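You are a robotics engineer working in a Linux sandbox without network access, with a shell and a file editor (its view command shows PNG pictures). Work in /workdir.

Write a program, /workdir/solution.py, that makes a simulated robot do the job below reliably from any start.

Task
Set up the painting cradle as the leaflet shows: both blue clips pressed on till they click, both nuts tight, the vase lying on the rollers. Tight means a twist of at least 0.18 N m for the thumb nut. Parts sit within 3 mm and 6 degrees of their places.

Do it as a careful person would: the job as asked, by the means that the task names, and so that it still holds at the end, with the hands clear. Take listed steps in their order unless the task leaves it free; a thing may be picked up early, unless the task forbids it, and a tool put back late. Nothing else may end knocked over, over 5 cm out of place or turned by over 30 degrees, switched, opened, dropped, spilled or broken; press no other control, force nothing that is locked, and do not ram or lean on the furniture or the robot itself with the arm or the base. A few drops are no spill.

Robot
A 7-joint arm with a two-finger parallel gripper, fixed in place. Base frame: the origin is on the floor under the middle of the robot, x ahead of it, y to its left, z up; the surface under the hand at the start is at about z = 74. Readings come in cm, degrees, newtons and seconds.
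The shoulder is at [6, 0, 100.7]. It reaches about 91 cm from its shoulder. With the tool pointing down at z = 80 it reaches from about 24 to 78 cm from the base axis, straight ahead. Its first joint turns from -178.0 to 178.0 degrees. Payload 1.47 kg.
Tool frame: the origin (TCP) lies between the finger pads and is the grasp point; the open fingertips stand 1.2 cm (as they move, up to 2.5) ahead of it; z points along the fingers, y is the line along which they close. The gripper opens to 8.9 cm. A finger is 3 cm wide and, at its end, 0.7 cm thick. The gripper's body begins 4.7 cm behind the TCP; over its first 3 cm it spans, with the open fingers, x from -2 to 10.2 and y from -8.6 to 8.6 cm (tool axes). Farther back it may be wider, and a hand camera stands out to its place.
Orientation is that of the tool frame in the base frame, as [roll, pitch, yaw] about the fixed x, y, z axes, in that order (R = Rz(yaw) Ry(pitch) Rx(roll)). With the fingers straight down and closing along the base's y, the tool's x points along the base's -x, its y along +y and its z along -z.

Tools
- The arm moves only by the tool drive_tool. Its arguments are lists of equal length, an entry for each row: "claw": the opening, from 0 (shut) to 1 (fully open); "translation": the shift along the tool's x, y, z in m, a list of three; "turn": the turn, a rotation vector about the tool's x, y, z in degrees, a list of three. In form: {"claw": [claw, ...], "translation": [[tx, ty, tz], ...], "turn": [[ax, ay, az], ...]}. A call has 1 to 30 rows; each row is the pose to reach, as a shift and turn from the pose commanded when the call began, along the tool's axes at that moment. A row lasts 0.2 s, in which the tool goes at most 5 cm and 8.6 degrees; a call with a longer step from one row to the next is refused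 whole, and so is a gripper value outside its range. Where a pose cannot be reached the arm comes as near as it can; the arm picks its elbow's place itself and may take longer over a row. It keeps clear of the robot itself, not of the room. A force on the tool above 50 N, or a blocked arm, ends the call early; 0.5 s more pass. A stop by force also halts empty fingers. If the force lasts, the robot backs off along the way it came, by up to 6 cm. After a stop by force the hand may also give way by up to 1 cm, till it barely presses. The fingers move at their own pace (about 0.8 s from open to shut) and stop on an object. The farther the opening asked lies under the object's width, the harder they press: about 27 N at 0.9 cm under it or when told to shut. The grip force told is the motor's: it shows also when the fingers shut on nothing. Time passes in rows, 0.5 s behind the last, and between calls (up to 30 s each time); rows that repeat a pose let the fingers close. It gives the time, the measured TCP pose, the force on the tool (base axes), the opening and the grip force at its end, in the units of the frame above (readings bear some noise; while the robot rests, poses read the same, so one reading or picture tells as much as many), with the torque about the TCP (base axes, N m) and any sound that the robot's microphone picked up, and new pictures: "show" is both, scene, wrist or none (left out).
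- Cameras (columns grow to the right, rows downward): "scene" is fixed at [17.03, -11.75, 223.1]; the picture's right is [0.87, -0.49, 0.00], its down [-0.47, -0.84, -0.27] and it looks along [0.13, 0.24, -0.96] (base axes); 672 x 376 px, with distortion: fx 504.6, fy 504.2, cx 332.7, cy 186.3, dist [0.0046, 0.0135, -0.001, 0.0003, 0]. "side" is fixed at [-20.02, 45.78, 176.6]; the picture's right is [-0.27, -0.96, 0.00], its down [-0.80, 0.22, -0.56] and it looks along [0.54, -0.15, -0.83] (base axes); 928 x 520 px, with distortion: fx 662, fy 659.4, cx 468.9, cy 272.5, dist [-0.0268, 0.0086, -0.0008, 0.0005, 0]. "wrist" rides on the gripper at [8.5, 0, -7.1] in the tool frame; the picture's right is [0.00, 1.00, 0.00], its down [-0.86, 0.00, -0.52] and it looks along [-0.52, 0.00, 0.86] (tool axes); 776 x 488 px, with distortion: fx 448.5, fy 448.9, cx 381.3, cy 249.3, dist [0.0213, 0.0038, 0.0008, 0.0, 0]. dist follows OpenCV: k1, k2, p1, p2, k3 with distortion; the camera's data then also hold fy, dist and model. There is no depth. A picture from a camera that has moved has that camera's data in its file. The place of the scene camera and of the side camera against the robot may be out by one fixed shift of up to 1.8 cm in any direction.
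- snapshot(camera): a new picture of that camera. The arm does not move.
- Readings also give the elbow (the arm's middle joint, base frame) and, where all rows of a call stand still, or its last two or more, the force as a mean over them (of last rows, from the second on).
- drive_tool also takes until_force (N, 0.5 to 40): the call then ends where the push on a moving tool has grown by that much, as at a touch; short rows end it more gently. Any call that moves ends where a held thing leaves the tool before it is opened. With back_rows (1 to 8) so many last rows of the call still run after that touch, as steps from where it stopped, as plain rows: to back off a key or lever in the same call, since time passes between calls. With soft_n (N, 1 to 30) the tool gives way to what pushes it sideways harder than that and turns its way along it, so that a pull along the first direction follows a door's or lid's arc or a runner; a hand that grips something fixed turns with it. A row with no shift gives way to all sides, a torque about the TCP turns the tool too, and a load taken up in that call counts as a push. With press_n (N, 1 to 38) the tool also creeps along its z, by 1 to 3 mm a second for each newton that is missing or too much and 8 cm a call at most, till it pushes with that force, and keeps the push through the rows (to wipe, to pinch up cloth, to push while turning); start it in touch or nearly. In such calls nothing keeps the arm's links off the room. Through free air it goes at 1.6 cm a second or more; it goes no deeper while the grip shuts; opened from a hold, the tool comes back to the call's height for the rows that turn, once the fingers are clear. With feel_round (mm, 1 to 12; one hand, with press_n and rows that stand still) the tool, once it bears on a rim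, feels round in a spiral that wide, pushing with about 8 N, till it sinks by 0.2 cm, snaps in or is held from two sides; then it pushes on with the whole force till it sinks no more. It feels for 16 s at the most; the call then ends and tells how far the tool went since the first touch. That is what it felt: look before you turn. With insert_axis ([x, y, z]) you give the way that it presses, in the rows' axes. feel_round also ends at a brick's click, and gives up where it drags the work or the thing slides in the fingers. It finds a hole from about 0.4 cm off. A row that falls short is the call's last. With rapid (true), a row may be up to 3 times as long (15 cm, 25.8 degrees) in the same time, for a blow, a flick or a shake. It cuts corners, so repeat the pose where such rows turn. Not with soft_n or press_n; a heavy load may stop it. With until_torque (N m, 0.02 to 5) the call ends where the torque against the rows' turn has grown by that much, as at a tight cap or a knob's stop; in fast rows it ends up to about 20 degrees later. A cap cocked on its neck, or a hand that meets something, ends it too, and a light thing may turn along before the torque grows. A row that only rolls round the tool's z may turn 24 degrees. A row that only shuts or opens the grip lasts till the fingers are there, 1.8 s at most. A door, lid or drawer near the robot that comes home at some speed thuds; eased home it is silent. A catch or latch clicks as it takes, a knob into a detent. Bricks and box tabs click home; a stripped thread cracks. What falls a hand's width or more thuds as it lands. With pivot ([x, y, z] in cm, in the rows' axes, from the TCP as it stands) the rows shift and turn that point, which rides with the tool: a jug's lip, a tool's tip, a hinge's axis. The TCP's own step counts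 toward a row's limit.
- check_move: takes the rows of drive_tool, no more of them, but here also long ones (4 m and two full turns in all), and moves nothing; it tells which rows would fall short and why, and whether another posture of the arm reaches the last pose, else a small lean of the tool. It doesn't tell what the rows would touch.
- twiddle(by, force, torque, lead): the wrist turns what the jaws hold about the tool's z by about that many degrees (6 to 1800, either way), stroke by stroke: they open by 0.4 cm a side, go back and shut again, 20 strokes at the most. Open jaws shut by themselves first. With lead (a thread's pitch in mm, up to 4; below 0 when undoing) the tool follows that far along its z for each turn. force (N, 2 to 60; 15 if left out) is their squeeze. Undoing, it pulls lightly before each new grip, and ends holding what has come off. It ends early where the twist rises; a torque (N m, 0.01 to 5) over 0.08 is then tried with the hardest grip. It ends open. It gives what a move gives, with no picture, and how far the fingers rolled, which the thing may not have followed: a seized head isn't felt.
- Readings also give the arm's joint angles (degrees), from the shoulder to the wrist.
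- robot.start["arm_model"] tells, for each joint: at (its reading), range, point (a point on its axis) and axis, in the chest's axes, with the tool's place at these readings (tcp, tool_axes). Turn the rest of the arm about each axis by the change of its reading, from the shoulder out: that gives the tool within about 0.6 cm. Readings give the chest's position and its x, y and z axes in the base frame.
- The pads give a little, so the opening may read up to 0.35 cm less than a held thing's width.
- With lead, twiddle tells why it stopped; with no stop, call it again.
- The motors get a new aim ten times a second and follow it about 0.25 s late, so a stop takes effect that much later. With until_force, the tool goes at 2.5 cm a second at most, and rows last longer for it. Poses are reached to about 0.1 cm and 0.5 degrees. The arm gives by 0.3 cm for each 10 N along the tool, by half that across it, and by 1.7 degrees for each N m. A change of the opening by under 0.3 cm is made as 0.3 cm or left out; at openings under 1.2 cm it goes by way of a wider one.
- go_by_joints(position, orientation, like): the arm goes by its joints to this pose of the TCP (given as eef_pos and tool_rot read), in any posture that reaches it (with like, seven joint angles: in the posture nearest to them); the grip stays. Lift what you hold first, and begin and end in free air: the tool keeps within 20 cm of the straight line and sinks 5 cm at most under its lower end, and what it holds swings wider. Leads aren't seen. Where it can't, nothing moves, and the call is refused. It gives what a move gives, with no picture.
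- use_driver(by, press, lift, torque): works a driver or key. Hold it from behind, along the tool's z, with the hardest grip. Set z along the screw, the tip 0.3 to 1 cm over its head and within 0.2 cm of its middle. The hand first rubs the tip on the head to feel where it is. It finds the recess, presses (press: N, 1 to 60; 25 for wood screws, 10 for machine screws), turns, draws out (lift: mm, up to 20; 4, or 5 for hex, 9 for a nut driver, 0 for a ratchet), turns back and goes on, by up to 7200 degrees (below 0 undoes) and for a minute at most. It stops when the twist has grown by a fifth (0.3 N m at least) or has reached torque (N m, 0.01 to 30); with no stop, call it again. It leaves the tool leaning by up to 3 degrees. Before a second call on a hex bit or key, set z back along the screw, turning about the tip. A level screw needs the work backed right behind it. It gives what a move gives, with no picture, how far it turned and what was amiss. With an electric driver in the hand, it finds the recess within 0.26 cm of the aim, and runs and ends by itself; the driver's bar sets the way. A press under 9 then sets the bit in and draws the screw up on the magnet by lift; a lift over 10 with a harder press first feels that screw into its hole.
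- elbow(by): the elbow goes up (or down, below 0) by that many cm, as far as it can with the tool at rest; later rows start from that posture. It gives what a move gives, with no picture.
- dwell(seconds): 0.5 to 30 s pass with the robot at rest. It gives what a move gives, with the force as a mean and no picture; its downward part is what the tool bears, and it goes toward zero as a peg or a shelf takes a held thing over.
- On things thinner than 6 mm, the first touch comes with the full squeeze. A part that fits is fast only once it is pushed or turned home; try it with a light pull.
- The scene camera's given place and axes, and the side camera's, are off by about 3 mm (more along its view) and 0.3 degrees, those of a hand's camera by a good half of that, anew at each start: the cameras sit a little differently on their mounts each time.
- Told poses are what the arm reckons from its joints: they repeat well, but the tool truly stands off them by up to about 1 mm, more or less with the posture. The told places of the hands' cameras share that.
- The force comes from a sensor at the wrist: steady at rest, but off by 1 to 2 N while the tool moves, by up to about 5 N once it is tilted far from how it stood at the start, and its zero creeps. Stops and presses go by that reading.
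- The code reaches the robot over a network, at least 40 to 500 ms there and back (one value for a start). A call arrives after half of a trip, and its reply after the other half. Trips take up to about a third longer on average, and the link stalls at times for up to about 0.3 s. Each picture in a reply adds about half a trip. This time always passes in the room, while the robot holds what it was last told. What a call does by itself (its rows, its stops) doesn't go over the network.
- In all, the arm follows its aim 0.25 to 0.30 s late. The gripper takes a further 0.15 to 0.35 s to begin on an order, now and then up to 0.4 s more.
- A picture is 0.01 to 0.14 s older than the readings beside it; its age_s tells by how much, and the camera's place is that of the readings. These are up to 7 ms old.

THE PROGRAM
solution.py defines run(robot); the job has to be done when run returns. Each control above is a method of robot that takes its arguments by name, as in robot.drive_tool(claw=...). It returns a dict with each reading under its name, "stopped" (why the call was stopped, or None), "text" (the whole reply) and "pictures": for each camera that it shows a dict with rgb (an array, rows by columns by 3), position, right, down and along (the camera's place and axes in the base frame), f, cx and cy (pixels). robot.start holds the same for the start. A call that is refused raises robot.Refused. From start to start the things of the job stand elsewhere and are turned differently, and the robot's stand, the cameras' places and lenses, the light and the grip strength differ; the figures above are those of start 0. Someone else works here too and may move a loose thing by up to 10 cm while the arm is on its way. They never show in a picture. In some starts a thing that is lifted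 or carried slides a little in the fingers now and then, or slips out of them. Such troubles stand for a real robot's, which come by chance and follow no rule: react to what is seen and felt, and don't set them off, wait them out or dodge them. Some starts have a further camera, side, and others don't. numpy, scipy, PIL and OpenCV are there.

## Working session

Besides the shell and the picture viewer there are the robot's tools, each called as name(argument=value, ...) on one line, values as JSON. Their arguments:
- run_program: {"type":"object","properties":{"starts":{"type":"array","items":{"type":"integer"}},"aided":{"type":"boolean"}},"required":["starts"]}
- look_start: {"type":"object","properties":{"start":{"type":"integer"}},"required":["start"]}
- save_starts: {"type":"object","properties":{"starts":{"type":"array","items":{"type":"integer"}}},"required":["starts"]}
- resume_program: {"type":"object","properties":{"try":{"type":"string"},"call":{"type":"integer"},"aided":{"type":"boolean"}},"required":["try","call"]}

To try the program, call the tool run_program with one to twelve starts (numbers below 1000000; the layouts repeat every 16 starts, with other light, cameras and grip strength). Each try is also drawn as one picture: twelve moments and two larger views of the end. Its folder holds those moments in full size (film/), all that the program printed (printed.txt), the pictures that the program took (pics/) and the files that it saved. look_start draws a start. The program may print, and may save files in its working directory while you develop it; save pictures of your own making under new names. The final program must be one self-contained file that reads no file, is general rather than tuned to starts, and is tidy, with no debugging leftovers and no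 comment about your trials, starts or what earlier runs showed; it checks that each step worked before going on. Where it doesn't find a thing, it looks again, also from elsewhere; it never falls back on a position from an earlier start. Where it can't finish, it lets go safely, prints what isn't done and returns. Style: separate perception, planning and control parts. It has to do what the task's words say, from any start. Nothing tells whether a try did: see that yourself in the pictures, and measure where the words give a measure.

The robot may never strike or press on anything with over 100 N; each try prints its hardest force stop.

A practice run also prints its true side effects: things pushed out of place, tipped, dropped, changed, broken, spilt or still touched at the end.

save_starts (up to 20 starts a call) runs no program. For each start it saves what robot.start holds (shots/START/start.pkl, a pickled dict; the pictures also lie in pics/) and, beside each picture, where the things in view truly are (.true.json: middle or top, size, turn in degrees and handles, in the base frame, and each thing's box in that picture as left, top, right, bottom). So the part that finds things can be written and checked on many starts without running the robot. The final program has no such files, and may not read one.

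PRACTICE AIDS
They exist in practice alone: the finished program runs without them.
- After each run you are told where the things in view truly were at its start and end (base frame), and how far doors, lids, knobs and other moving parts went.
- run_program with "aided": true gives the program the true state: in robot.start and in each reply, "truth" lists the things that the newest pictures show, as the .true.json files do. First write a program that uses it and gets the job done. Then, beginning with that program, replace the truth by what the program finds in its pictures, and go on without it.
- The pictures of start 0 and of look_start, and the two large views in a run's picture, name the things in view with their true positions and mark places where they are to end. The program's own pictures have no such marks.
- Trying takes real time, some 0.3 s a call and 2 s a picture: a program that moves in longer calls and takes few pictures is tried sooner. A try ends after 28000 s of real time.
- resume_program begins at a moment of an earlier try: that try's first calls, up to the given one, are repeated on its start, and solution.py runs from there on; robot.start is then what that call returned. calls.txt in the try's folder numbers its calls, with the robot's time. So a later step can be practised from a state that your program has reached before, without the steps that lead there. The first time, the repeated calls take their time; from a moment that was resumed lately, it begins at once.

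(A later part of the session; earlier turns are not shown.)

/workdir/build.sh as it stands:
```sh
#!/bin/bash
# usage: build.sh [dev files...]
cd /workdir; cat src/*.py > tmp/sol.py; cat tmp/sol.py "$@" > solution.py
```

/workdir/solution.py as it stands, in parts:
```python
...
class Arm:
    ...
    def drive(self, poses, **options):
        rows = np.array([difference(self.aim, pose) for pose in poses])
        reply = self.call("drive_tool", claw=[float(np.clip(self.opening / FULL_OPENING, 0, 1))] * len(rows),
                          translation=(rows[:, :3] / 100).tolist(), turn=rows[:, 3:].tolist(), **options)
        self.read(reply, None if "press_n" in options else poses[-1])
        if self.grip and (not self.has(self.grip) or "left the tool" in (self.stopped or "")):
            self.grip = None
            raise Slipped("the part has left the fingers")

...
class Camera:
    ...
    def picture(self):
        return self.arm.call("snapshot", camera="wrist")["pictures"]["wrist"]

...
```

```bash
cd /workdir; ./build.sh; cp solution.py tmp/final_v2.py; awk 'length>120' solution.py; wc -l solution.py; head -30 solution.py; grep -n -i "truth\|open(\"\|open('\|pickle\|trial\|earlier\|debug\|start [0-9]\|imwrite\|\.save" solution.py; grep -n "print(" solution.py; python -m pyflakes solution.py 2>&1 | head; cat tmp/chk.py; cat tmp/ends.py
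```

```text
2374 solution.py
"""Sets up the painting cradle in the order of its leaflet.

Units are centimetres, degrees and newtons; a pose is a 4 x 4 matrix.
Sections: geometry, models, perception, planning, control, the job.
"""
import itertools
from collections import Counter
from dataclasses import dataclass, field, replace
from functools import cached_property, lru_cache

import cv2
import numpy as np
from numpy.linalg import inv, norm
from scipy.spatial import ConvexHull
from scipy.spatial.transform import Rotation


class Trouble(Exception):
    """A step did not go as planned; it may be tried again."""


# ======================================================================
# Geometry
# ======================================================================

UP = np.array([0.0, 0.0, 1.0])


def frame(x=0.0, y=0.0, z=0.0, yaw=0.0, pitch=0.0, roll=0.0):
    angles = np.radians([yaw, pitch, roll])
1941:                print(f"a view is left out: {trouble}")
2352:                print(f"{step.kind.name}: {trouble}")
2361:                print(f"withdrawing: {trouble}")
2370:        print(f"Stopped: {trouble}")
2374:    print(f"Not done: {', '.join(left)}" if left else "The cradle is set up.")
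python3.13: No module named pyflakes
# stdin: lines "start: base x y yaw; pan x y z yaw; ..." with short names
import sys,numpy as np
P={'pan':[(0,2.2,75.9,0)],'cheek':[(s*7.5,2.2,78.2,0) for s in(-1,1)],'roller':[(0,2.2+s*2.2,79.6,0) for s in(-1,1)],
'clip':[(s*7.5,2.2,80.7,0) for s in(-1,1)],'pillar':[(s*11,-6.2,78.9,None) for s in(-1,1)],'rest':[(0,-6.2,82.4,0)],
'nut':[(s*11,-6.2,83.9,None) for s in(-1,1)],'cup':[(12.1,4,77.4,None)],'vase':[(0,2.2,82.77,90)]}
for line in sys.stdin:
    if ':' not in line: continue
    name,rest=line.split(':'); items=[i.split() for i in rest.split(';')]
    bx,by,a=map(float,items[0][1:]); c,s=np.cos(np.radians(a)),np.sin(np.radians(a)); worst=(0,''); wa=(0,''); seen=set()
    for k,*v in items[1:]:
        x,y,z,yaw=map(float,v); l=np.array([c*(x-bx)+s*(y-by),-s*(x-bx)+c*(y-by),z])
        d,i=min((np.linalg.norm(l-p[:3]),i) for i,p in enumerate(P[k])); seen.add((k,i)); worst=max(worst,(round(float(d)*10,1),k))
        if P[k][i][3] is not None:
            m=180; wa=max(wa,(abs((yaw-a-P[k][i][3]+m/2)%m-m/2),k))
    print(name,'places filled',len(seen),'of 14; worst mm',worst,'worst deg',wa)
import sys,glob,cv2,numpy as np
ims=[]
for d in sorted(sum((glob.glob('/workdir/runs/'+p+'*') for p in sys.argv[1:]),[])):
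    im=cv2.imread(d+'/film.png'); c=im[600:900,780:1280].copy(); cv2.putText(c,d.split('start')[-1],(5,22),0,.8,(255,255,255),2); ims.append(c)
while len(ims)%3: ims.append(0*ims[0])
cv2.imwrite('/workdir/tmp/a.png',np.vstack([np.hstack(ims[i:i+3]) for i in range(0,len(ims),3)]))
```

run_program(starts=[512,513,514,515,516,517,518,519,520,521,522,524], aided=false)

```text
start 512: the program ran to its end; ended at 1095 s after 295 calls; force stops 0; side effects: none; picture: runs/048_start512/film.png
truly, at the start (base frame, cm): cradle base middle [42.4, 31.1, 79.0], turned -45.0 degrees; drip pan middle [60.0, 10.8, 74.9], turned 131.0 degrees; slotted cheek middle [29.7, 65.9, 78.0], turned -44.0 degrees; rubber roller middle [19.2, 49.1, 76.2], turned -48.0 degrees; rest pillar middle [66.1, -5.8, 76.9], turned -177.0 degrees; slotted cheek middle [34.0, 61.7, 78.0], turned -44.0 degrees; rubber roller middle [23.3, 52.8, 76.2], turned -48.0 degrees; rest pillar middle [39.4, 12.1, 76.9], turned 1.0 degrees; hand rest middle [29.1, 25.0, 74.6], turned -55.0 degrees; brush cup middle [60.4, -3.4, 76.4], turned -157.0 degrees; half painted vase middle [74.7, 21.6, 80.0], turned 177.0 degrees; keeper clip middle [21.4, 75.4, 74.9], turned -9.0 degrees; thumb nut middle [43.3, 8.7, 74.9], turned 105.0 degrees; keeper clip middle [15.7, 40.6, 74.9], turned -167.0 degrees; thumb nut middle [48.7, 6.1, 74.9], turned -146.0 degrees; roller holder middle [21.3, 51.0, 74.7], turned -48.0 degrees
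truly, at the end (base frame, cm): cradle base middle [42.4, 31.1, 79.0], turned -45.0 degrees; drip pan middle [44.0, 32.8, 75.9], turned 135.0 degrees; slotted cheek middle [49.3, 27.4, 78.2], turned -45.0 degrees; rubber roller middle [42.5, 31.1, 79.6], turned -45.0 degrees; rest pillar middle [30.3, 34.6, 78.9], turned -115.0 degrees; slotted cheek middle [38.7, 38.0, 78.2], turned -45.0 degrees; rubber roller middle [45.6, 34.2, 79.6], turned -45.0 degrees; rest pillar middle [45.8, 19.0, 78.9], turned -4.0 degrees; hand rest middle [38.1, 26.8, 82.4], turned -45.0 degrees; brush cup middle [53.8, 25.4, 77.4], turned -175.0 degrees; half painted vase middle [44.0, 32.7, 82.7], turned 45.0 degrees; keeper clip middle [49.3, 27.4, 80.7], turned -45.0 degrees; thumb nut middle [45.8, 19.0, 83.9], turned 30.0 degrees; keeper clip middle [38.7, 38.0, 80.7], turned 135.0 degrees; thumb nut middle [30.3, 34.5, 83.9], turned -36.0 degrees; leaflet middle [58.0, 47.6, 87.3], turned -47.0 degrees
The cradle is set up.

start 513: the program ran to its end; ended at 1095 s after 313 calls; force stops 0; side effects: none; picture: runs/048_start513/film.png
truly, at the start (base frame, cm): cradle base middle [42.4, 31.1, 79.0], turned -45.0 degrees; drip pan middle [66.2, 18.4, 74.9], turned -33.0 degrees; slotted cheek middle [25.1, 67.7, 78.0], turned -41.0 degrees; rubber roller middle [21.3, 47.5, 76.2], turned -45.0 degrees; rest pillar middle [79.6, 19.0, 76.9], turned -146.0 degrees; slotted cheek middle [29.6, 63.7, 78.0], turned -41.0 degrees; rubber roller middle [16.0, 42.3, 75.4], turned 127.0 degrees; rest pillar middle [62.0, 13.0, 76.9], turned -24.0 degrees; hand rest middle [23.9, 24.3, 74.6], turned 137.0 degrees; brush cup middle [71.2, 3.6, 76.4],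 turned -16.0 degrees; half painted vase middle [71.4, -8.8, 80.0], turned 127.0 degrees; keeper clip middle [16.5, 77.9, 74.9], turned 18.0 degrees; thumb nut middle [42.2, 11.1, 74.9], turned -176.0 degrees; keeper clip middle [2.7, 50.8, 74.9], turned -104.0 degrees; thumb nut middle [78.7, 5.3, 74.9], turned 80.0 degrees; roller holder middle [23.3, 49.5, 74.7], turned -45.0 degrees
truly, at the end (base frame, cm): cradle base middle [42.4, 31.1, 79.0], turned -45.0 degrees; drip pan middle [44.1, 32.7, 75.9], turned -45.0 degrees; slotted cheek middle [49.3, 27.4, 78.2], turned -45.0 degrees; rubber roller middle [45.6, 34.3, 79.6], turned -45.0 degrees; rest pillar middle [45.9, 19.0, 78.9], turned 129.0 degrees; slotted cheek middle [38.7, 38.0, 78.2], turned -45.0 degrees; rubber roller middle [42.5, 31.2, 79.6], turned 135.0 degrees; rest pillar middle [30.2, 34.5, 78.9], turned 18.0 degrees; hand rest middle [38.0, 26.6, 82.4], turned 135.0 degrees; brush cup middle [53.9, 25.4, 77.4], turned -40.0 degrees; half painted vase middle [44.0, 32.7, 82.7], turned 45.0 degrees; keeper clip middle [49.3, 27.4, 80.7], turned -45.0 degrees; thumb nut middle [30.2, 34.5, 83.9], turned -84.0 degrees; keeper clip middle [38.7, 38.0, 80.7], turned 135.0 degrees; thumb nut middle [45.8, 19.0, 83.9], turned 0.0 degrees; leaflet middle [60.0, 48.7, 87.3], turned -45.0 degrees
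The cradle is set up.

start 514: the program ran to its end; ended at 1310 s after 423 calls; force stops 0; side effects: none; picture: runs/048_start514/film.png
truly, at the start (base frame, cm): cradle base middle [47.0, 22.0, 79.0], turned -90.0 degrees; drip pan middle [45.4, -27.3, 74.9], turned 86.0 degrees; slotted cheek middle [59.5, 56.2, 78.0], turned -78.0 degrees; rubber roller middle [30.9, 42.1, 75.4], turned -67.0 degrees; rest pillar middle [37.1, -2.7, 76.9], turned -25.0 degrees; slotted cheek middle [60.7, 50.4, 78.0], turned -78.0 degrees; rubber roller middle [46.9, 50.3, 76.2], turned -76.0 degrees; rest pillar middle [47.6, 0.1, 76.9], turned -100.0 degrees; hand rest middle [30.4, 16.5, 74.6], turned -81.0 degrees; brush cup middle [77.2, -7.6, 76.4], turned -166.0 degrees; half painted vase middle [53.5, -5.3, 80.0], turned -86.0 degrees; keeper clip middle [50.0, 64.0, 74.9], turned 95.0 degrees; thumb nut middle [51.6, -13.5, 74.9], turned -114.0 degrees; keeper clip middle [54.4, 70.9, 74.9], turned 133.0 degrees; thumb nut middle [43.6, -7.7, 74.9], turned -162.0 degrees
truly, at the end (base frame, cm): cradle base middle [47.0, 22.0, 79.0], turned -90.0 degrees; drip pan middle [49.2, 22.0, 75.9], turned 90.0 degrees; slotted cheek middle [49.3, 14.5, 78.2], turned 90.0 degrees; rubber roller middle [51.5, 22.1, 79.6], turned -90.0 degrees; rest pillar middle [40.8, 11.0, 78.9], turned -64.0 degrees; slotted cheek middle [49.3, 29.5, 78.2], turned -90.0 degrees; rubber roller middle [47.1, 22.0, 79.6], turned -90.0 degrees; rest pillar middle [40.9, 32.9, 78.9], turned -53.0 degrees; hand rest middle [40.8, 21.9, 82.4], turned -90.0 degrees; brush cup middle [51.1, 9.9, 77.4], turned -88.0 degrees; half painted vase middle [49.3, 22.0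, 82.7], turned -1.0 degrees; keeper clip middle [49.3, 29.5, 80.7], turned -90.0 degrees; thumb nut middle [40.8, 33.0, 83.9], turned -65.0 degrees; keeper clip middle [49.3, 14.5, 80.7], turned 90.0 degrees; thumb nut middle [40.8, 11.0, 83.9], turned 104.0 degrees; leaflet middle [70.3, 21.0, 87.3], turned -89.0 degrees
vase: the vase does not go into its place
vase: the vase does not go into its place
The cradle is set up.

start 515: the program ran to its end; ended at 1019 s after 309 calls; force stops 0; side effects: none; picture: runs/048_start515/film.png
truly, at the start (base frame, cm): cradle base middle [31.7, 43.0, 79.0], turned 133.0 degrees; drip pan middle [71.6, 16.3, 74.9], turned -129.0 degrees; slotted cheek middle [31.1, 81.5, 78.0], turned -45.0 degrees; rubber roller middle [11.2, 59.4, 76.2], turned -45.0 degrees; rest pillar middle [54.9, 23.2, 76.9], turned 173.0 degrees; slotted cheek middle [35.3, 77.3, 78.0], turned -45.0 degrees; rubber roller middle [15.1, 63.4, 76.2], turned -45.0 degrees; rest pillar middle [40.9, 25.3, 76.9], turned -147.0 degrees; hand rest middle [16.4, 34.7, 74.6], turned 150.0 degrees; brush cup middle [47.2, 20.6, 76.4], turned 87.0 degrees; half painted vase middle [67.0, 31.8, 80.0], turned -56.0 degrees; keeper clip middle [-6.5, 63.8, 74.9], turned 114.0 degrees; thumb nut middle [52.9, 10.3, 74.9], turned -162.0 degrees; keeper clip middle [0.8, 47.9, 74.9], turned -152.0 degrees; thumb nut middle [55.1, -3.1, 74.9], turned 51.0 degrees
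truly, at the end (base frame, cm): cradle base middle [31.7, 43.0, 79.0], turned 133.0 degrees; drip pan middle [30.1, 41.4, 75.9], turned -47.0 degrees; slotted cheek middle [24.9, 47.0, 78.2], turned -47.0 degrees; rubber roller middle [31.7, 43.0, 79.6], turned -47.0 degrees; rest pillar middle [43.7, 39.2, 78.9], turned 170.0 degrees; slotted cheek middle [35.1, 36.0, 78.2], turned 133.0 degrees; rubber roller middle [28.4, 40.0, 79.6], turned -47.0 degrees; rest pillar middle [28.7, 55.2, 78.9], turned -119.0 degrees; hand rest middle [36.2, 47.3, 82.4], turned 133.0 degrees; brush cup middle [20.5, 49.0, 77.4], turned 176.0 degrees; half painted vase middle [30.1, 41.4, 82.7], turned 44.0 degrees; keeper clip middle [35.1, 36.0, 80.7], turned 133.0 degrees; thumb nut middle [43.7, 39.2, 83.9], turned -178.0 degrees; keeper clip middle [24.9, 47.0, 80.7], turned 133.0 degrees; thumb nut middle [28.7, 55.3, 83.9], turned 101.0 degrees; leaflet middle [50.2, 53.9, 87.3], turned -45.0 degrees
The cradle is set up.

start 516: the program ran to its end; ended at 1273 s after 399 calls; force stops 0; side effects: none; picture: runs/048_start516/film.png
truly, at the start (base frame, cm): cradle base middle [47.0, -3.0, 79.0], turned -90.0 degrees; drip pan middle [55.8, -27.7, 74.9], turned 90.0 degrees; slotted cheek middle [68.2, 25.1, 78.0], turned -71.0 degrees; rubber roller middle [44.1, 22.7, 76.2], turned -90.0 degrees; rest pillar middle [71.4, -38.4, 76.9], turned -70.0 degrees; slotted cheek middle [70.1, 19.4, 78.0], turned -71.0 degrees; rubber roller middle [49.8, 22.7, 76.2], turned -90.0 degrees; rest pillar middle [66.1, -41.9, 76.9], turned 86.0 degrees; hand rest middle [31.1, 6.6, 74.6], turned 110.0 degrees; brush cup middle [39.2, -30.9, 76.4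], turned 1.0 degrees; half painted vase middle [32.4, -20.7, 80.0], turned 13.0 degrees; keeper clip middle [45.9, 48.3, 74.9], turned 102.0 degrees; thumb nut middle [34.0, -14.4, 74.9], turned -81.0 degrees; keeper clip middle [33.1, 27.9, 74.9], turned 116.0 degrees; thumb nut middle [39.7, -24.6, 74.9], turned 159.0 degrees; leaflet middle [72.3, -8.8, 87.3], turned -90.0 degrees
truly, at the end (base frame, cm): cradle base middle [47.0, -3.0, 79.0], turned -90.0 degrees; drip pan middle [49.2, -2.9, 75.9], turned 90.0 degrees; slotted cheek middle [49.2, 4.5, 78.2], turned -90.0 degrees; rubber roller middle [51.3, -3.0, 79.6], turned -90.0 degrees; rest pillar middle [40.7, -13.9, 78.9], turned 1.0 degrees; slotted cheek middle [49.1, -10.5, 78.2], turned -90.0 degrees; rubber roller middle [46.9, -3.0, 79.6], turned -90.0 degrees; rest pillar middle [40.9, 8.0, 78.9], turned -174.0 degrees; hand rest middle [40.8, -3.1, 82.4], turned 90.0 degrees; brush cup middle [50.9, -15.0, 77.4], turned -23.0 degrees; half painted vase middle [49.2, -2.8, 82.8], turned 180.0 degrees; keeper clip middle [49.2, 4.5, 80.7], turned 90.0 degrees; thumb nut middle [40.8, -14.0, 83.9], turned -178.0 degrees; keeper clip middle [49.1, -10.5, 80.7], turned 90.0 degrees; thumb nut middle [40.8, 8.0, 83.9], turned -159.0 degrees; leaflet middle [72.3, -8.8, 87.3], turned -90.0 degrees
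hand rest: the part has left the fingers
thumb nut: the part has left the fingers
thumb nut: the part has left the fingers
The cradle is set up.

start 517: the program ran to its end; ended at 1046 s after 314 calls; force stops 0; side effects: none; picture: runs/048_start517/film.png
truly, at the start (base frame, cm): cradle base middle [46.0, 27.6, 79.0], turned -45.0 degrees; drip pan middle [77.4, 6.4, 74.9], turned 19.0 degrees; slotted cheek middle [32.5, 60.8, 78.0], turned -45.0 degrees; rubber roller middle [21.8, 41.1, 76.2], turned -31.0 degrees; rest pillar middle [57.1, 9.0, 76.9], turned -166.0 degrees; slotted cheek middle [36.8, 56.6, 78.0], turned -45.0 degrees; rubber roller middle [26.8, 68.7, 75.4], turned 29.0 degrees; rest pillar middle [57.5, 2.0, 76.9], turned 147.0 degrees; hand rest middle [31.3, 18.3, 74.6], turned -39.0 degrees; brush cup middle [59.9, -3.2, 76.4], turned -29.0 degrees; half painted vase middle [81.3, 18.7, 80.0], turned 129.0 degrees; keeper clip middle [10.1, 38.2, 74.9], turned 55.0 degrees; thumb nut middle [63.1, 6.4, 74.9], turned -72.0 degrees; keeper clip middle [11.2, 59.3, 74.9], turned 114.0 degrees; thumb nut middle [46.8, 7.8, 74.9], turned 161.0 degrees; roller holder middle [23.3, 43.5, 74.7], turned -31.0 degrees
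truly, at the end (base frame, cm): cradle base middle [46.0, 27.6, 79.0], turned -45.0 degrees; drip pan middle [47.5, 29.2, 75.9], turned -45.0 degrees; slotted cheek middle [42.2, 34.5, 78.2], turned -45.0 degrees; rubber roller middle [46.0, 27.5, 79.6], turned -45.0 degrees; rest pillar middle [33.7, 30.9, 78.9], turned -118.0 degrees; slotted cheek middle [52.8, 23.8, 78.2], turned -45.0 degrees; rubber roller middle [49.1, 30.7, 79.6], turned -45.0 degrees; rest pillar middle [49.4, 15.5, 78.9], turned 139.0 degrees; hand rest middle [41.6, 23.2, 82.4], turned -45.0 degrees; brush cup middle [57.3, 21.8, 77.4], turned -47.0 degrees; half painted vase middle [47.5, 29.2, 82.7], turned 45.0 degrees; keeper clip middle [52.8, 23.8, 80.7], turned -45.0 degrees; thumb nut middle [33.8, 31.0, 83.9], turned 34.0 degrees; keeper clip middle [42.2, 34.5, 80.7], turned 135.0 degrees; thumb nut middle [49.4, 15.4, 83.9], turned 78.0 degrees; leaflet middle [61.8, 43.7, 87.3], turned -38.0 degrees
rubber roller: the fingers were held up on the way to the rubber roller
The cradle is set up.

start 518: the program ran to its end; ended at 1113 s after 321 calls; force stops 0; side effects: none; picture: runs/048_start518/film.png
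truly, at the start (base frame, cm): cradle base middle [37.7, 40.8, 79.0], turned 127.0 degrees; drip pan middle [62.9, 7.3, 74.9], turned 130.0 degrees; slotted cheek middle [21.7, 74.1, 78.0], turned -21.0 degrees; rubber roller middle [2.5, 55.6, 75.4], turned 159.0 degrees; rest pillar middle [69.6, 32.9, 76.9], turned -98.0 degrees; slotted cheek middle [27.3, 71.9, 78.0], turned -21.0 degrees; rubber roller middle [18.9, 59.9, 76.2], turned -46.0 degrees; rest pillar middle [54.4, 17.6, 76.9], turned -133.0 degrees; hand rest middle [18.4, 35.4, 74.6], turned -64.0 degrees; brush cup middle [32.1, 21.2, 76.4], turned 134.0 degrees; half painted vase middle [47.8, 13.9, 80.0], turned 77.0 degrees; keeper clip middle [6.8, 80.1, 74.9], turned -135.0 degrees; thumb nut middle [53.1, 25.7, 74.9], turned 49.0 degrees; keeper clip middle [5.6, 67.8, 74.9], turned -19.0 degrees; thumb nut middle [60.2, 22.9, 74.9], turned -146.0 degrees; leaflet middle [52.9, 55.8, 87.3], turned -45.0 degrees
truly, at the end (base frame, cm): cradle base middle [37.7, 40.8, 79.0], turned 127.0 degrees; drip pan middle [35.9, 39.4, 75.9], turned 128.0 degrees; slotted cheek middle [40.5, 33.5, 78.2], turned -53.0 degrees; rubber roller middle [37.7, 40.9, 79.6], turned 127.0 degrees; rest pillar middle [36.0, 53.3, 78.9], turned -99.0 degrees; slotted cheek middle [31.4, 45.5, 78.2], turned -53.0 degrees; rubber roller middle [34.2, 38.2, 79.6], turned -53.0 degrees; rest pillar middle [49.3, 35.9, 78.9], turned -116.0 degrees; hand rest middle [42.6, 44.6, 82.4], turned -53.0 degrees; brush cup middle [27.2, 48.0, 77.4], turned -155.0 degrees; half painted vase middle [36.0, 39.5, 82.7], turned 37.0 degrees; keeper clip middle [31.4, 45.5, 80.7], turned -53.0 degrees; thumb nut middle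 [36.0, 53.3, 83.9], turned 51.0 degrees; keeper clip middle [40.5, 33.5, 80.7], turned -52.0 degrees; thumb nut middle [49.3, 35.8, 83.9], turned -175.0 degrees; leaflet middle [52.9, 55.8, 87.3], turned -45.0 degrees
keeper clip: the fingers did not close on the part
The cradle is set up.

start 519: the program ran to its end; ended at 991 s after 299 calls; force stops 0; side effects: none; picture: runs/048_start519/film.png
truly, at the start (base frame, cm): cradle base middle [47.0, 2.0, 79.0], turned -90.0 degrees; drip pan middle [35.7, -23.9, 74.9], turned -8.0 degrees; slotted cheek middle [61.0, 35.0, 78.0], turned -90.0 degrees; rubber roller middle [50.6, 50.0, 75.4], turned -20.0 degrees; rest pillar middle [27.6, -7.9, 76.9], turned 134.0 degrees; slotted cheek middle [61.0, 29.0, 78.0], turned -90.0 degrees; rubber roller middle [48.0, 30.9, 76.2], turned -109.0 degrees; rest pillar middle [56.0, -37.6, 76.9], turned -28.0 degrees; hand rest middle [32.8, 3.8, 74.6], turned -89.0 degrees; brush cup middle [73.7, -28.5, 76.4], turned 8.0 degrees; half painted vase middle [51.9, -22.3, 80.0], turned -5.0 degrees; keeper clip middle [30.8, 22.4, 74.9], turned 14.0 degrees; thumb nut middle [46.4, -34.7, 74.9], turned 12.0 degrees; keeper clip middle [63.0, 44.5, 74.9], turned -10.0 degrees; thumb nut middle [32.7, -37.1, 74.9], turned -161.0 degrees; leaflet middle [68.3, 3.2, 87.3], turned -87.0 degrees
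truly, at the end (base frame, cm): cradle base middle [47.0, 2.0, 79.0], turned -90.0 degrees; drip pan middle [49.1, 2.1, 75.9], turned -90.0 degrees; slotted cheek middle [49.2, 9.5, 78.2], turned -90.0 degrees; rubber roller middle [47.0, 2.0, 79.6], turned 90.0 degrees; rest pillar middle [40.8, -8.9, 78.9], turned 158.0 degrees; slotted cheek middle [49.2, -5.5, 78.2], turned -90.0 degrees; rubber roller middle [51.4, 2.0, 79.6], turned -90.0 degrees; rest pillar middle [40.8, 13.0, 78.9], turned 51.0 degrees; hand rest middle [40.8, 2.0, 82.4], turned -90.0 degrees; brush cup middle [51.0, -10.0, 77.4], turned -51.0 degrees; half painted vase middle [49.2, 2.1, 82.7], turned 180.0 degrees; keeper clip middle [49.2, -5.5, 80.7], turned -90.0 degrees; thumb nut middle [40.8, 13.0, 83.9], turned 116.0 degrees; keeper clip middle [49.2, 9.5, 80.7], turned -90.0 degrees; thumb nut middle [40.8, -9.0, 83.9], turned 140.0 degrees; leaflet middle [68.3, 3.2, 87.3], turned -87.0 degrees
The cradle is set up.

start 520: the program ran to its end; ended at 1034 s after 317 calls; force stops 0; side effects: none; picture: runs/048_start520/film.png
truly, at the start (base frame, cm): cradle base middle [38.9, 34.7, 79.0], turned -45.0 degrees; drip pan middle [57.3, 20.4, 74.9], turned -56.0 degrees; slotted cheek middle [25.4, 67.1, 78.0], turned -44.0 degrees; rubber roller middle [-1.9, 64.6, 75.4], turned -131.0 degrees; rest pillar middle [28.4, 18.8, 76.9], turned -140.0 degrees; slotted cheek middle [29.8, 62.9, 78.0], turned -44.0 degrees; rubber roller middle [11.5, 41.0, 75.4], turned 146.0 degrees; rest pillar middle [52.9, 37.1, 76.9], turned -92.0 degrees; hand rest middle [29.8, 25.0, 74.6], turned -41.0 degrees; brush cup middle [73.6, 8.8, 76.4], turned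 -173.0 degrees; half painted vase middle [72.9, 24.4, 80.0], turned 174.0 degrees; keeper clip middle [13.4, 71.0, 74.9], turned -53.0 degrees; thumb nut middle [46.3, 9.4, 74.9], turned 149.0 degrees; keeper clip middle [24.0, 78.3, 74.9], turned 19.0 degrees; thumb nut middle [48.0, 15.8, 74.9], turned -174.0 degrees; roller holder middle [19.8, 53.0, 74.7], turned -45.0 degrees
truly, at the end (base frame, cm): cradle base middle [38.9, 34.7, 79.0], turned -45.0 degrees; drip pan middle [40.3, 36.2, 75.9], turned -45.0 degrees; slotted cheek middle [45.7, 30.9, 78.2], turned -45.0 degrees; rubber roller middle [39.0, 34.6, 79.6], turned -45.0 degrees; rest pillar middle [42.3, 22.5, 78.9], turned -164.0 degrees; slotted cheek middle [35.1, 41.6, 78.2], turned -45.0 degrees; rubber roller middle [42.0, 37.8, 79.6], turned 135.0 degrees; rest pillar middle [26.8, 38.1, 78.9], turned -62.0 degrees; hand rest middle [34.5, 30.3, 82.4], turned -45.0 degrees; brush cup middle [50.3, 29.0, 77.4], turned 150.0 degrees; half painted vase middle [40.4, 36.3, 82.8], turned 45.0 degrees; keeper clip middle [35.1, 41.6, 80.7], turned -45.0 degrees; thumb nut middle [42.3, 22.5, 83.9], turned 73.0 degrees; keeper clip middle [45.7, 30.9, 80.7], turned 135.0 degrees; thumb nut middle [26.7, 38.0, 83.9], turned -135.0 degrees; leaflet middle [56.5, 52.2, 87.3], turned -45.0 degrees
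rest pillar: the rest pillar does not show where it was
The cradle is set up.

start 521: the program ran to its end; ended at 1021 s after 327 calls; force stops 0; side effects: none; picture: runs/048_start521/film.png
truly, at the start (base frame, cm): cradle base middle [53.0, 27.6, 79.0], turned -45.0 degrees; drip pan middle [64.9, 7.0, 74.9], turned -148.0 degrees; slotted cheek middle [37.5, 64.6, 78.0], turned -39.0 degrees; rubber roller middle [18.4, 67.9, 75.4], turned -131.0 degrees; rest pillar middle [73.9, 17.2, 76.9], turned -111.0 degrees; slotted cheek middle [42.2, 60.9, 78.0], turned -39.0 degrees; rubber roller middle [35.3, 45.9, 76.2], turned -72.0 degrees; rest pillar middle [51.1, 3.6, 76.9], turned -35.0 degrees; hand rest middle [44.9, 16.1, 74.6], turned -44.0 degrees; brush cup middle [70.7, 1.1, 76.4], turned 28.0 degrees; half painted vase middle [79.2, -5.3, 80.0], turned -90.0 degrees; keeper clip middle [10.3, 48.5, 74.9], turned 147.0 degrees; thumb nut middle [38.8, 11.7, 74.9], turned 171.0 degrees; keeper clip middle [27.0, 30.8, 74.9], turned 12.0 degrees; thumb nut middle [81.3, 17.0, 74.9], turned 30.0 degrees
truly, at the end (base frame, cm): cradle base middle [53.0, 27.6, 79.0], turned -45.0 degrees; drip pan middle [54.7, 29.2, 75.9], turned 135.0 degrees; slotted cheek middle [59.9, 23.8, 78.2], turned -45.0 degrees; rubber roller middle [56.1, 30.7, 79.6], turned -45.0 degrees; rest pillar middle [40.9, 31.0, 78.9], turned -88.0 degrees; slotted cheek middle [49.3, 34.5, 78.2], turned -45.0 degrees; rubber roller middle [53.0, 27.6, 79.6], turned -45.0 degrees; rest pillar middle [56.4, 15.5, 78.9], turned -29.0 degrees; hand rest middle [48.7, 23.3, 82.4], turned -45.0 degrees; brush cup middle [64.5, 21.9, 77.4], turned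 4.0 degrees; half painted vase middle [54.6, 29.2, 82.8], turned -135.0 degrees; keeper clip middle [49.3, 34.5, 80.7], turned 135.0 degrees; thumb nut middle [40.9, 31.0, 83.9], turned -96.0 degrees; keeper clip middle [59.9, 23.8, 80.7], turned -44.0 degrees; thumb nut middle [56.4, 15.4, 83.9], turned 43.0 degrees; leaflet middle [69.3, 44.1, 87.3], turned -42.0 degrees
rubber roller: the rubber roller does not show where it was
The cradle is set up.

start 522: the program ran to its end; ended at 989 s after 301 calls; force stops 0; side effects: none; picture: runs/048_start522/film.png
truly, at the start (base frame, cm): cradle base middle [49.1, -2.1, 79.0], turned 86.0 degrees; drip pan middle [34.9, -35.0, 74.9], turned 85.0 degrees; slotted cheek middle [62.6, 28.3, 78.0], turned -89.0 degrees; rubber roller middle [43.7, 23.5, 76.2], turned -90.0 degrees; rest pillar middle [44.4, -47.9, 76.9], turned -177.0 degrees; slotted cheek middle [62.6, 22.3, 78.0], turned -89.0 degrees; rubber roller middle [34.9, 22.5, 75.4], turned -80.0 degrees; rest pillar middle [33.1, -17.3, 76.9], turned -120.0 degrees; hand rest middle [32.9, -1.0, 74.6], turned -99.0 degrees; brush cup middle [45.7, -24.2, 76.4], turned 94.0 degrees; half painted vase middle [48.3, -36.0, 80.0], turned 143.0 degrees; keeper clip middle [49.6, 38.8, 74.9], turned -48.0 degrees; thumb nut middle [35.7, -24.6, 74.9], turned -97.0 degrees; keeper clip middle [35.2, 41.9, 74.9], turned 30.0 degrees; thumb nut middle [56.5, -35.0, 74.9], turned 21.0 degrees; roller holder middle [46.5, 23.5, 74.7], turned -90.0 degrees
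truly, at the end (base frame, cm): cradle base middle [49.1, -2.1, 79.0], turned 86.0 degrees; drip pan middle [46.9, -1.8, 75.9], turned 86.0 degrees; slotted cheek middle [47.5, 5.5, 78.2], turned -94.0 degrees; rubber roller middle [44.7, -1.8, 79.6], turned -94.0 degrees; rest pillar middle [54.5, -13.5, 78.9], turned -170.0 degrees; slotted cheek middle [46.3, -9.4, 78.2], turned -94.0 degrees; rubber roller middle [49.0, -2.2, 79.6], turned -94.0 degrees; rest pillar middle [56.0, 8.4, 78.9], turned -76.0 degrees; hand rest middle [55.2, -2.6, 82.4], turned -94.0 degrees; brush cup middle [46.0, 10.1, 77.4], turned -167.0 degrees; half painted vase middle [46.9, -2.0, 82.8], turned 176.0 degrees; keeper clip middle [46.3, -9.4, 80.7], turned -93.0 degrees; thumb nut middle [56.1, 8.4, 83.9], turned -67.0 degrees; keeper clip middle [47.5, 5.5, 80.7], turned 86.0 degrees; thumb nut middle [54.5, -13.5, 83.9], turned 2.0 degrees; leaflet middle [71.9, -3.0, 87.3], turned -90.0 degrees
The cradle is set up.

start 524: the program ran to its end; ended at 1020 s after 324 calls; force stops 0; side effects: none; picture: runs/048_start524/film.png
truly, at the start (base frame, cm): cradle base middle [57.0, 2.0, 79.0], turned -90.0 degrees; drip pan middle [59.9, -42.3, 74.9], turned -5.0 degrees; slotted cheek middle [72.0, 34.0, 78.0], turned -85.0 degrees; rubber roller middle [54.3, 27.2, 76.2], turned -94.0 degrees; rest pillar middle [43.9, -20.7, 76.9], turned -3.0 degrees; slotted cheek middle [72.5, 28.0, 78.0], turned -85.0 degrees; rubber roller middle [51.3, 55.4, 75.4], turned 158.0 degrees; rest pillar middle [48.2, -29.6, 76.9], turned -30.0 degrees; hand rest middle [44.5, 5.8, 74.6], turned -92.0 degrees; brush cup middle [61.3, -21.0, 76.4], turned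 -72.0 degrees; half painted vase middle [74.0, -33.4, 80.0], turned -54.0 degrees; keeper clip middle [57.0, 42.1, 74.9], turned -150.0 degrees; thumb nut middle [69.0, -9.7, 74.9], turned 72.0 degrees; keeper clip middle [45.9, 40.6, 74.9], turned 107.0 degrees; thumb nut middle [52.9, -31.8, 74.9], turned 5.0 degrees
truly, at the end (base frame, cm): cradle base middle [57.0, 2.0, 79.0], turned -90.0 degrees; drip pan middle [59.3, 2.1, 75.9], turned -90.0 degrees; slotted cheek middle [59.3, -5.6, 78.2], turned -90.0 degrees; rubber roller middle [57.0, 2.0, 79.6], turned -90.0 degrees; rest pillar middle [50.9, -9.0, 78.9], turned -10.0 degrees; slotted cheek middle [59.2, 9.4, 78.2], turned -90.0 degrees; rubber roller middle [61.5, 1.9, 79.6], turned 90.0 degrees; rest pillar middle [50.8, 12.9, 78.9], turned 24.0 degrees; hand rest middle [50.9, 1.9, 82.4], turned -90.0 degrees; brush cup middle [61.1, -10.1, 77.4], turned -114.0 degrees; half painted vase middle [59.3, 2.0, 82.7], turned 0.0 degrees; keeper clip middle [59.3, -5.6, 80.7], turned -90.0 degrees; thumb nut middle [50.8, -9.0, 83.9], turned 17.0 degrees; keeper clip middle [59.2, 9.4, 80.7], turned 90.0 degrees; thumb nut middle [50.8, 13.0, 83.9], turned 105.0 degrees; leaflet middle [81.9, 2.0, 87.3], turned -90.0 degrees
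The cradle is set up.
```

```bash
cd /workdir; python tmp/chk.py <<'E'
512: base 42.4 31.1 -45; pan 44.0 32.8 75.9 135; cheek 49.3 27.4 78.2 -45; roller 42.5 31.1 79.6 -45; pillar 30.3 34.6 78.9 0; cheek 38.7 38.0 78.2 -45; roller 45.6 34.2 79.6 -45; pillar 45.8 19.0 78.9 0; rest 38.1 26.8 82.4 -45; cup 53.8 25.4 77.4 0; vase 44.0 32.7 82.7 45; clip 49.3 27.4 80.7 -45; nut 45.8 19.0 83.9 0; clip 38.7 38.0 80.7 135; nut 30.3 34.5 83.9 0
513: base 42.4 31.1 -45; pan 44.1 32.7 75.9 -45; cheek 49.3 27.4 78.2 -45; roller 45.6 34.3 79.6 -45; pillar 45.9 19.0 78.9 0; cheek 38.7 38.0 78.2 -45; roller 42.5 31.2 79.6 135; pillar 30.2 34.5 78.9 0; rest 38.0 26.6 82.4 135; cup 53.9 25.4 77.4 0; vase 44.0 32.7 82.7 45; clip 49.3 27.4 80.7 -45; nut 30.2 34.5 83.9 0; clip 38.7 38.0 80.7 135; nut 45.8 19.0 83.9 0
514: base 47.0 22.0 -90; pan 49.2 22.0 75.9 90; cheek 49.3 14.5 78.2 90; roller 51.5 22.1 79.6 -90; pillar 40.8 11.0 78.9 0; cheek 49.3 29.5 78.2 -90; roller 47.1 22.0 79.6 -90; pillar 40.9 32.9 78.9 0; rest 40.8 21.9 82.4 -90; cup 51.1 9.9 77.4 0; vase 49.3 22.0 82.7 -1; clip 49.3 29.5 80.7 -90; nut 40.8 33.0 83.9 0; clip 49.3 14.5 80.7 90; nut 40.8 11.0 83.9 0
515: base 31.7 43.0 133; pan 30.1 41.4 75.9 -47; cheek 24.9 47.0 78.2 -47; roller 31.7 43.0 79.6 -47; pillar 43.7 39.2 78.9 0; cheek 35.1 36.0 78.2 133; roller 28.4 40.0 79.6 -47; pillar 28.7 55.2 78.9 0; rest 36.2 47.3 82.4 133; cup 20.5 49.0 77.4 0; vase 30.1 41.4 82.7 44; clip 35.1 36.0 80.7 133; nut 43.7 39.2 83.9 0; clip 24.9 47.0 80.7 133; nut 28.7 55.3 83.9 0
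516: base 47.0 -3.0 -90; pan 49.2 -2.9 75.9 90; cheek 49.2 4.5 78.2 -90; roller 51.3 -3.0 79.6 -90; pillar 40.7 -13.9 78.9 0; cheek 49.1 -10.5 78.2 -90; roller 46.9 -3.0 79.6 -90; pillar 40.9 8.0 78.9 0; rest 40.8 -3.1 82.4 90; cup 50.9 -15.0 77.4 0; vase 49.2 -2.8 82.8 180; clip 49.2 4.5 80.7 90; nut 40.8 -14.0 83.9 0; clip 49.1 -10.5 80.7 90; nut 40.8 8.0 83.9 0
517: base 46.0 27.6 -45; pan 47.5 29.2 75.9 -45; cheek 42.2 34.5 78.2 -45; roller 46.0 27.5 79.6 -45; pillar 33.7 30.9 78.9 0; cheek 52.8 23.8 78.2 -45; roller 49.1 30.7 79.6 -45; pillar 49.4 15.5 78.9 0; rest 41.6 23.2 82.4 -45; cup 57.3 21.8 77.4 0; vase 47.5 29.2 82.7 45; clip 52.8 23.8 80.7 -45; nut 33.8 31.0 83.9 0; clip 42.2 34.5 80.7 135; nut 49.4 15.4 83.9 0
518: base 37.7 40.8 127; pan 35.9 39.4 75.9 128; cheek 40.5 33.5 78.2 -53; roller 37.7 40.9 79.6 127; pillar 36.0 53.3 78.9 0; cheek 31.4 45.5 78.2 -53; roller 34.2 38.2 79.6 -53; pillar 49.3 35.9 78.9 0; rest 42.6 44.6 82.4 -53; cup 27.2 48.0 77.4 0; vase 36.0 39.5 82.7 37; clip 31.4 45.5 80.7 -53; nut 36.0 53.3 83.9 0; clip 40.5 33.5 80.7 -52; nut 49.3 35.8 83.9 0
519: base 47.0 2.0 -90; pan 49.1 2.1 75.9 -90; cheek 49.2 9.5 78.2 -90; roller 47.0 2.0 79.6 90; pillar 40.8 -8.9 78.9 0; cheek 49.2 -5.5 78.2 -90; roller 51.4 2.0 79.6 -90; pillar 40.8 13.0 78.9 0; rest 40.8 2.0 82.4 -90; cup 51.0 -10.0 77.4 0; vase 49.2 2.1 82.7 180; clip 49.2 -5.5 80.7 -90; nut 40.8 13.0 83.9 0; clip 49.2 9.5 80.7 -90; nut 40.8 -9.0 83.9 0
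520: base 38.9 34.7 -45; pan 40.3 36.2 75.9 -45; cheek 45.7 30.9 78.2 -45; roller 39.0 34.6 79.6 -45; pillar 42.3 22.5 78.9 0; cheek 35.1 41.6 78.2 -45; roller 42.0 37.8 79.6 135; pillar 26.8 38.1 78.9 0; rest 34.5 30.3 82.4 -45; cup 50.3 29.0 77.4 0; vase 40.4 36.3 82.8 45; clip 35.1 41.6 80.7 -45; nut 42.3 22.5 83.9 0; clip 45.7 30.9 80.7 135; nut 26.7 38.0 83.9 0
521: base 53.0 27.6 -45; pan 54.7 29.2 75.9 135; cheek 59.9 23.8 78.2 -45; roller 56.1 30.7 79.6 -45; pillar 40.9 31.0 78.9 0; cheek 49.3 34.5 78.2 -45; roller 53.0 27.6 79.6 -45; pillar 56.4 15.5 78.9 0; rest 48.7 23.3 82.4 -45; cup 64.5 21.9 77.4 0; vase 54.6 29.2 82.8 -135; clip 49.3 34.5 80.7 135; nut 40.9 31.0 83.9 0; clip 59.9 23.8 80.7 -44; nut 56.4 15.4 83.9 0
522: base 49.1 -2.1 86; pan 46.9 -1.8 75.9 86; cheek 47.5 5.5 78.2 -94; roller 44.7 -1.8 79.6 -94; pillar 54.5 -13.5 78.9 0; cheek 46.3 -9.4 78.2 -94; roller 49.0 -2.2 79.6 -94; pillar 56.0 8.4 78.9 0; rest 55.2 -2.6 82.4 -94; cup 46.0 10.1 77.4 0; vase 46.9 -2.0 82.8 176; clip 46.3 -9.4 80.7 -93; nut 56.1 8.4 83.9 0; clip 47.5 5.5 80.7 86; nut 54.5 -13.5 83.9 0
524: base 57.0 2.0 -90; pan 59.3 2.1 75.9 -90; cheek 59.3 -5.6 78.2 -90; roller 57.0 2.0 79.6 -90; pillar 50.9 -9.0 78.9 0; cheek 59.2 9.4 78.2 -90; roller 61.5 1.9 79.6 90; pillar 50.8 12.9 78.9 0; rest 50.9 1.9 82.4 -90; cup 61.1 -10.1 77.4 0; vase 59.3 2.0 82.7 0; clip 59.3 -5.6 80.7 -90; nut 50.8 -9.0 83.9 0; clip 59.2 9.4 80.7 90; nut 50.8 13.0 83.9 0
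E
python tmp/ends.py 048
```

```text
512 places filled 14 of 14; worst mm (1.5, 'pan') worst deg (0.0, 'vase')
513 places filled 14 of 14; worst mm (1.5, 'pan') worst deg (0.0, 'vase')
514 places filled 14 of 14; worst mm (1.4, 'roller') worst deg (1.0, 'vase')
515 places filled 14 of 14; worst mm (1.2, 'vase') worst deg (1.0, 'vase')
516 places filled 14 of 14; worst mm (2.0, 'vase') worst deg (0.0, 'vase')
517 places filled 14 of 14; worst mm (1.7, 'pillar') worst deg (0.0, 'vase')
518 places filled 14 of 14; worst mm (1.6, 'pillar') worst deg (1.0, 'pan')
519 places filled 14 of 14; worst mm (1.4, 'pan') worst deg (0.0, 'vase')
520 places filled 14 of 14; worst mm (1.7, 'pan') worst deg (0.0, 'vase')
521 places filled 14 of 14; worst mm (1.5, 'pan') worst deg (1.0, 'clip')
522 places filled 14 of 14; worst mm (1.6, 'cup') worst deg (1.0, 'clip')
524 places filled 14 of 14; worst mm (1.4, 'roller') worst deg (0.0, 'vase')
```

View /workdir/tmp/a.png

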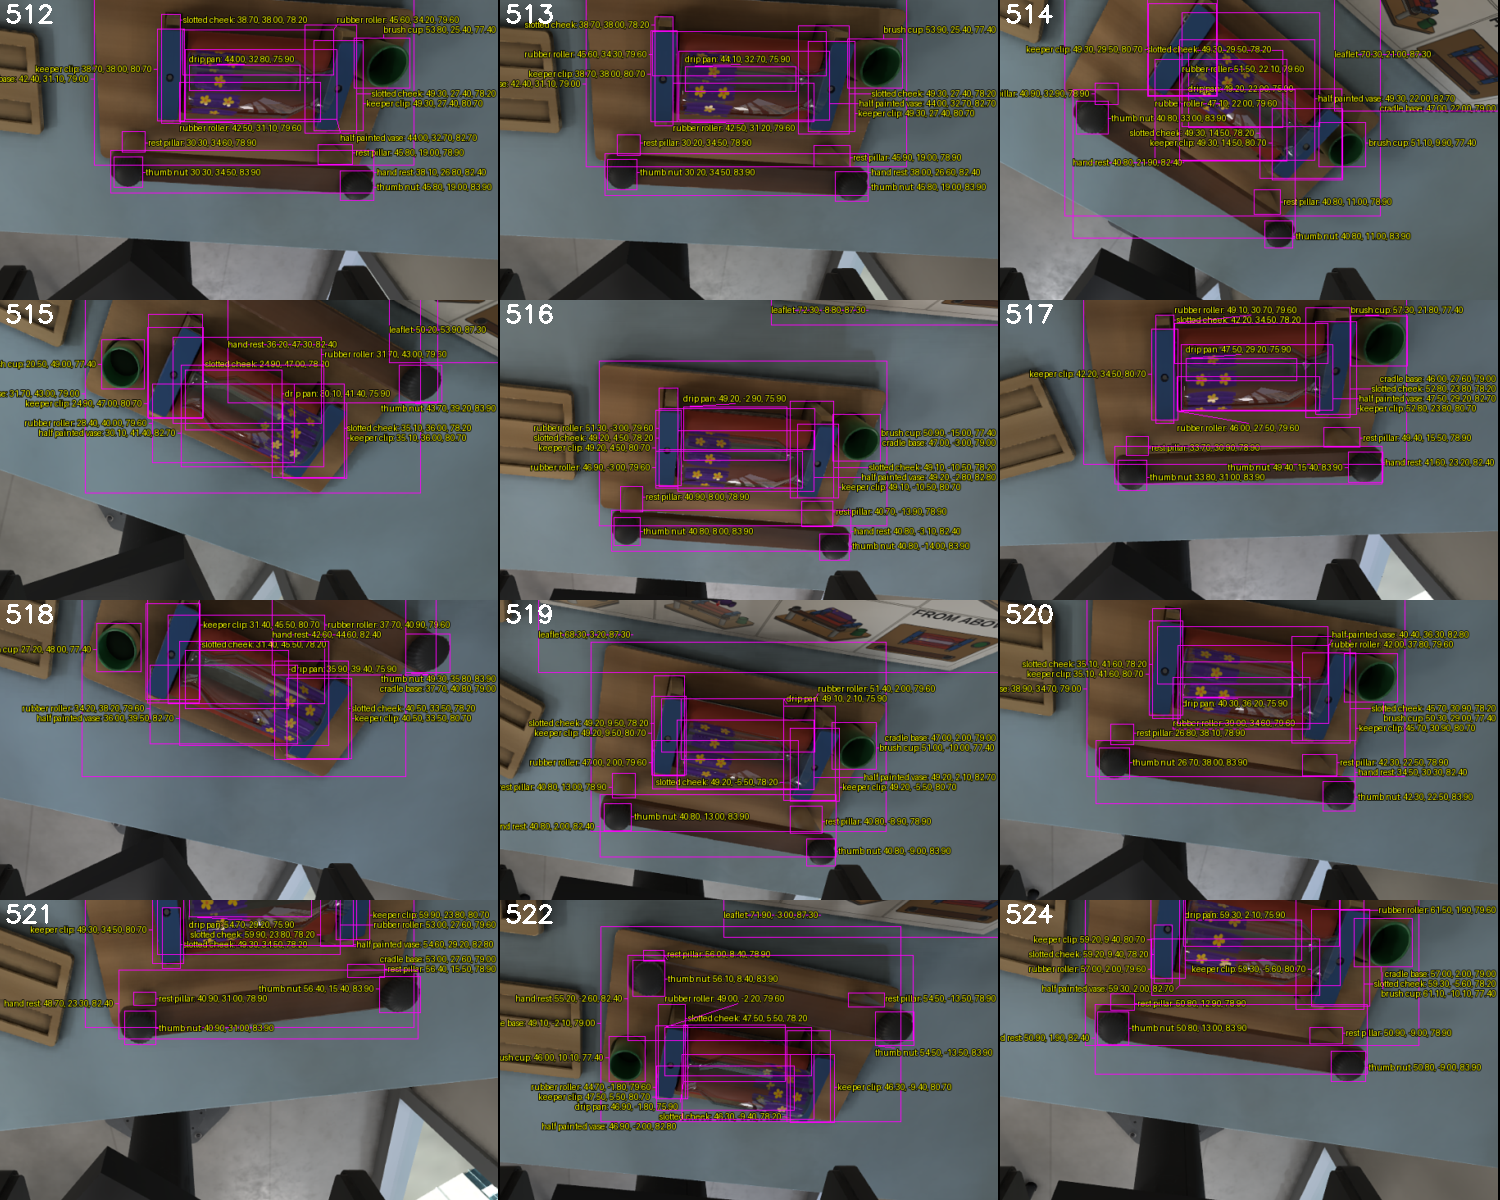

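```bash
cd /workdir; ls runs/048_start514/pics | grep png | tail -45 | tr '\n' ' '; echo; awk '{print $1":"$4}' runs/048_start514/calls.txt | sed -e 's/drive_tool/d/' -e 's/snapshot/S/' | tail -135 | tr '\n' ' '; cmp solution.py runs/048_start514/solution.py && echo same
```

```text
299_wrist.png 301_wrist.png 304_wrist.png 315_wrist.png 319_wrist.png 321_wrist.png 324_wrist.png 329_wrist.png 331_wrist.png 333_wrist.png 335_wrist.png 337_wrist.png 339_wrist.png 343_wrist.png 350_wrist.png 357_wrist.png 359_wrist.png 362_wrist.png 364_wrist.png 366_wrist.png 368_wrist.png 374_wrist.png 386_wrist.png 393_wrist.png 405_wrist.png 411_wrist.png 419_wrist.png 421_wrist.png 423_wrist.png 425_wrist.png 427_wrist.png 429_wrist.png 435_wrist.png 443_wrist.png 445_wrist.png 447_wrist.png 449_wrist.png 451_wrist.png 453_wrist.png 459_wrist.png 466_wrist.png 468_wrist.png 471_wrist.png 473_wrist.png 475_wrist.png 
289:d 290:S 291:d 292:S 293:d 294:d 295:S 296:d 297:d 298:d 299:d 300:d 301:d 302:S 303:d 304:d 305:d 306:d 307:d 308:d 309:S 310:d 311:S 312:d 313:S 314:d 315:S 316:d 317:S 318:d 319:S 320:d 321:d 322:d 323:d 324:d 325:S 326:d 327:d 328:d 329:d 330:d 331:d 332:d 333:d 334:d 335:d 336:d 337:S 338:d 339:d 340:d 341:d 342:d 343:S 344:d 345:d 346:d 347:d 348:d 349:d 350:d 351:d 352:d 353:d 354:d 355:S 356:d 357:d 358:d 359:d 360:d 361:S 362:d 363:d 364:d 365:d 366:d 367:d 368:S 369:d 370:S 371:d 372:S 373:d 374:S 375:d 376:S 377:d 378:S 379:d 380:d 381:d 382:d 383:d 384:S 385:d 386:d 387:d 388:d 389:d 390:d 391:S 392:d 393:S 394:d 395:S 396:d 397:S 398:d 399:S 400:d 401:S 402:d 403:d 404:d 405:d 406:d 407:S 408:d 409:d 410:d 411:d 412:d 413:d 414:S 415:d 416:S 417:d 418:S 419:d 420:S 421:d 422:S 423:d same
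```

```bash
cd /workdir; python - <<'E'
import cv2,numpy as np
ims=[]
for n in (299,304,315,324,329,343,350,374,386,393,405,411,435,443,459,468):
    im=cv2.resize(cv2.imread(f'runs/048_start514/pics/{n}_wrist.png'),(388,244),interpolation=cv2.INTER_AREA); cv2.putText(im,str(n),(5,20),0,.6,(0,255,255),2); ims.append(im)
cv2.imwrite('tmp/a.png',np.vstack([np.hstack(ims[i:i+4]) for i in range(0,16,4)]))
E
```

```text
(no output)
```

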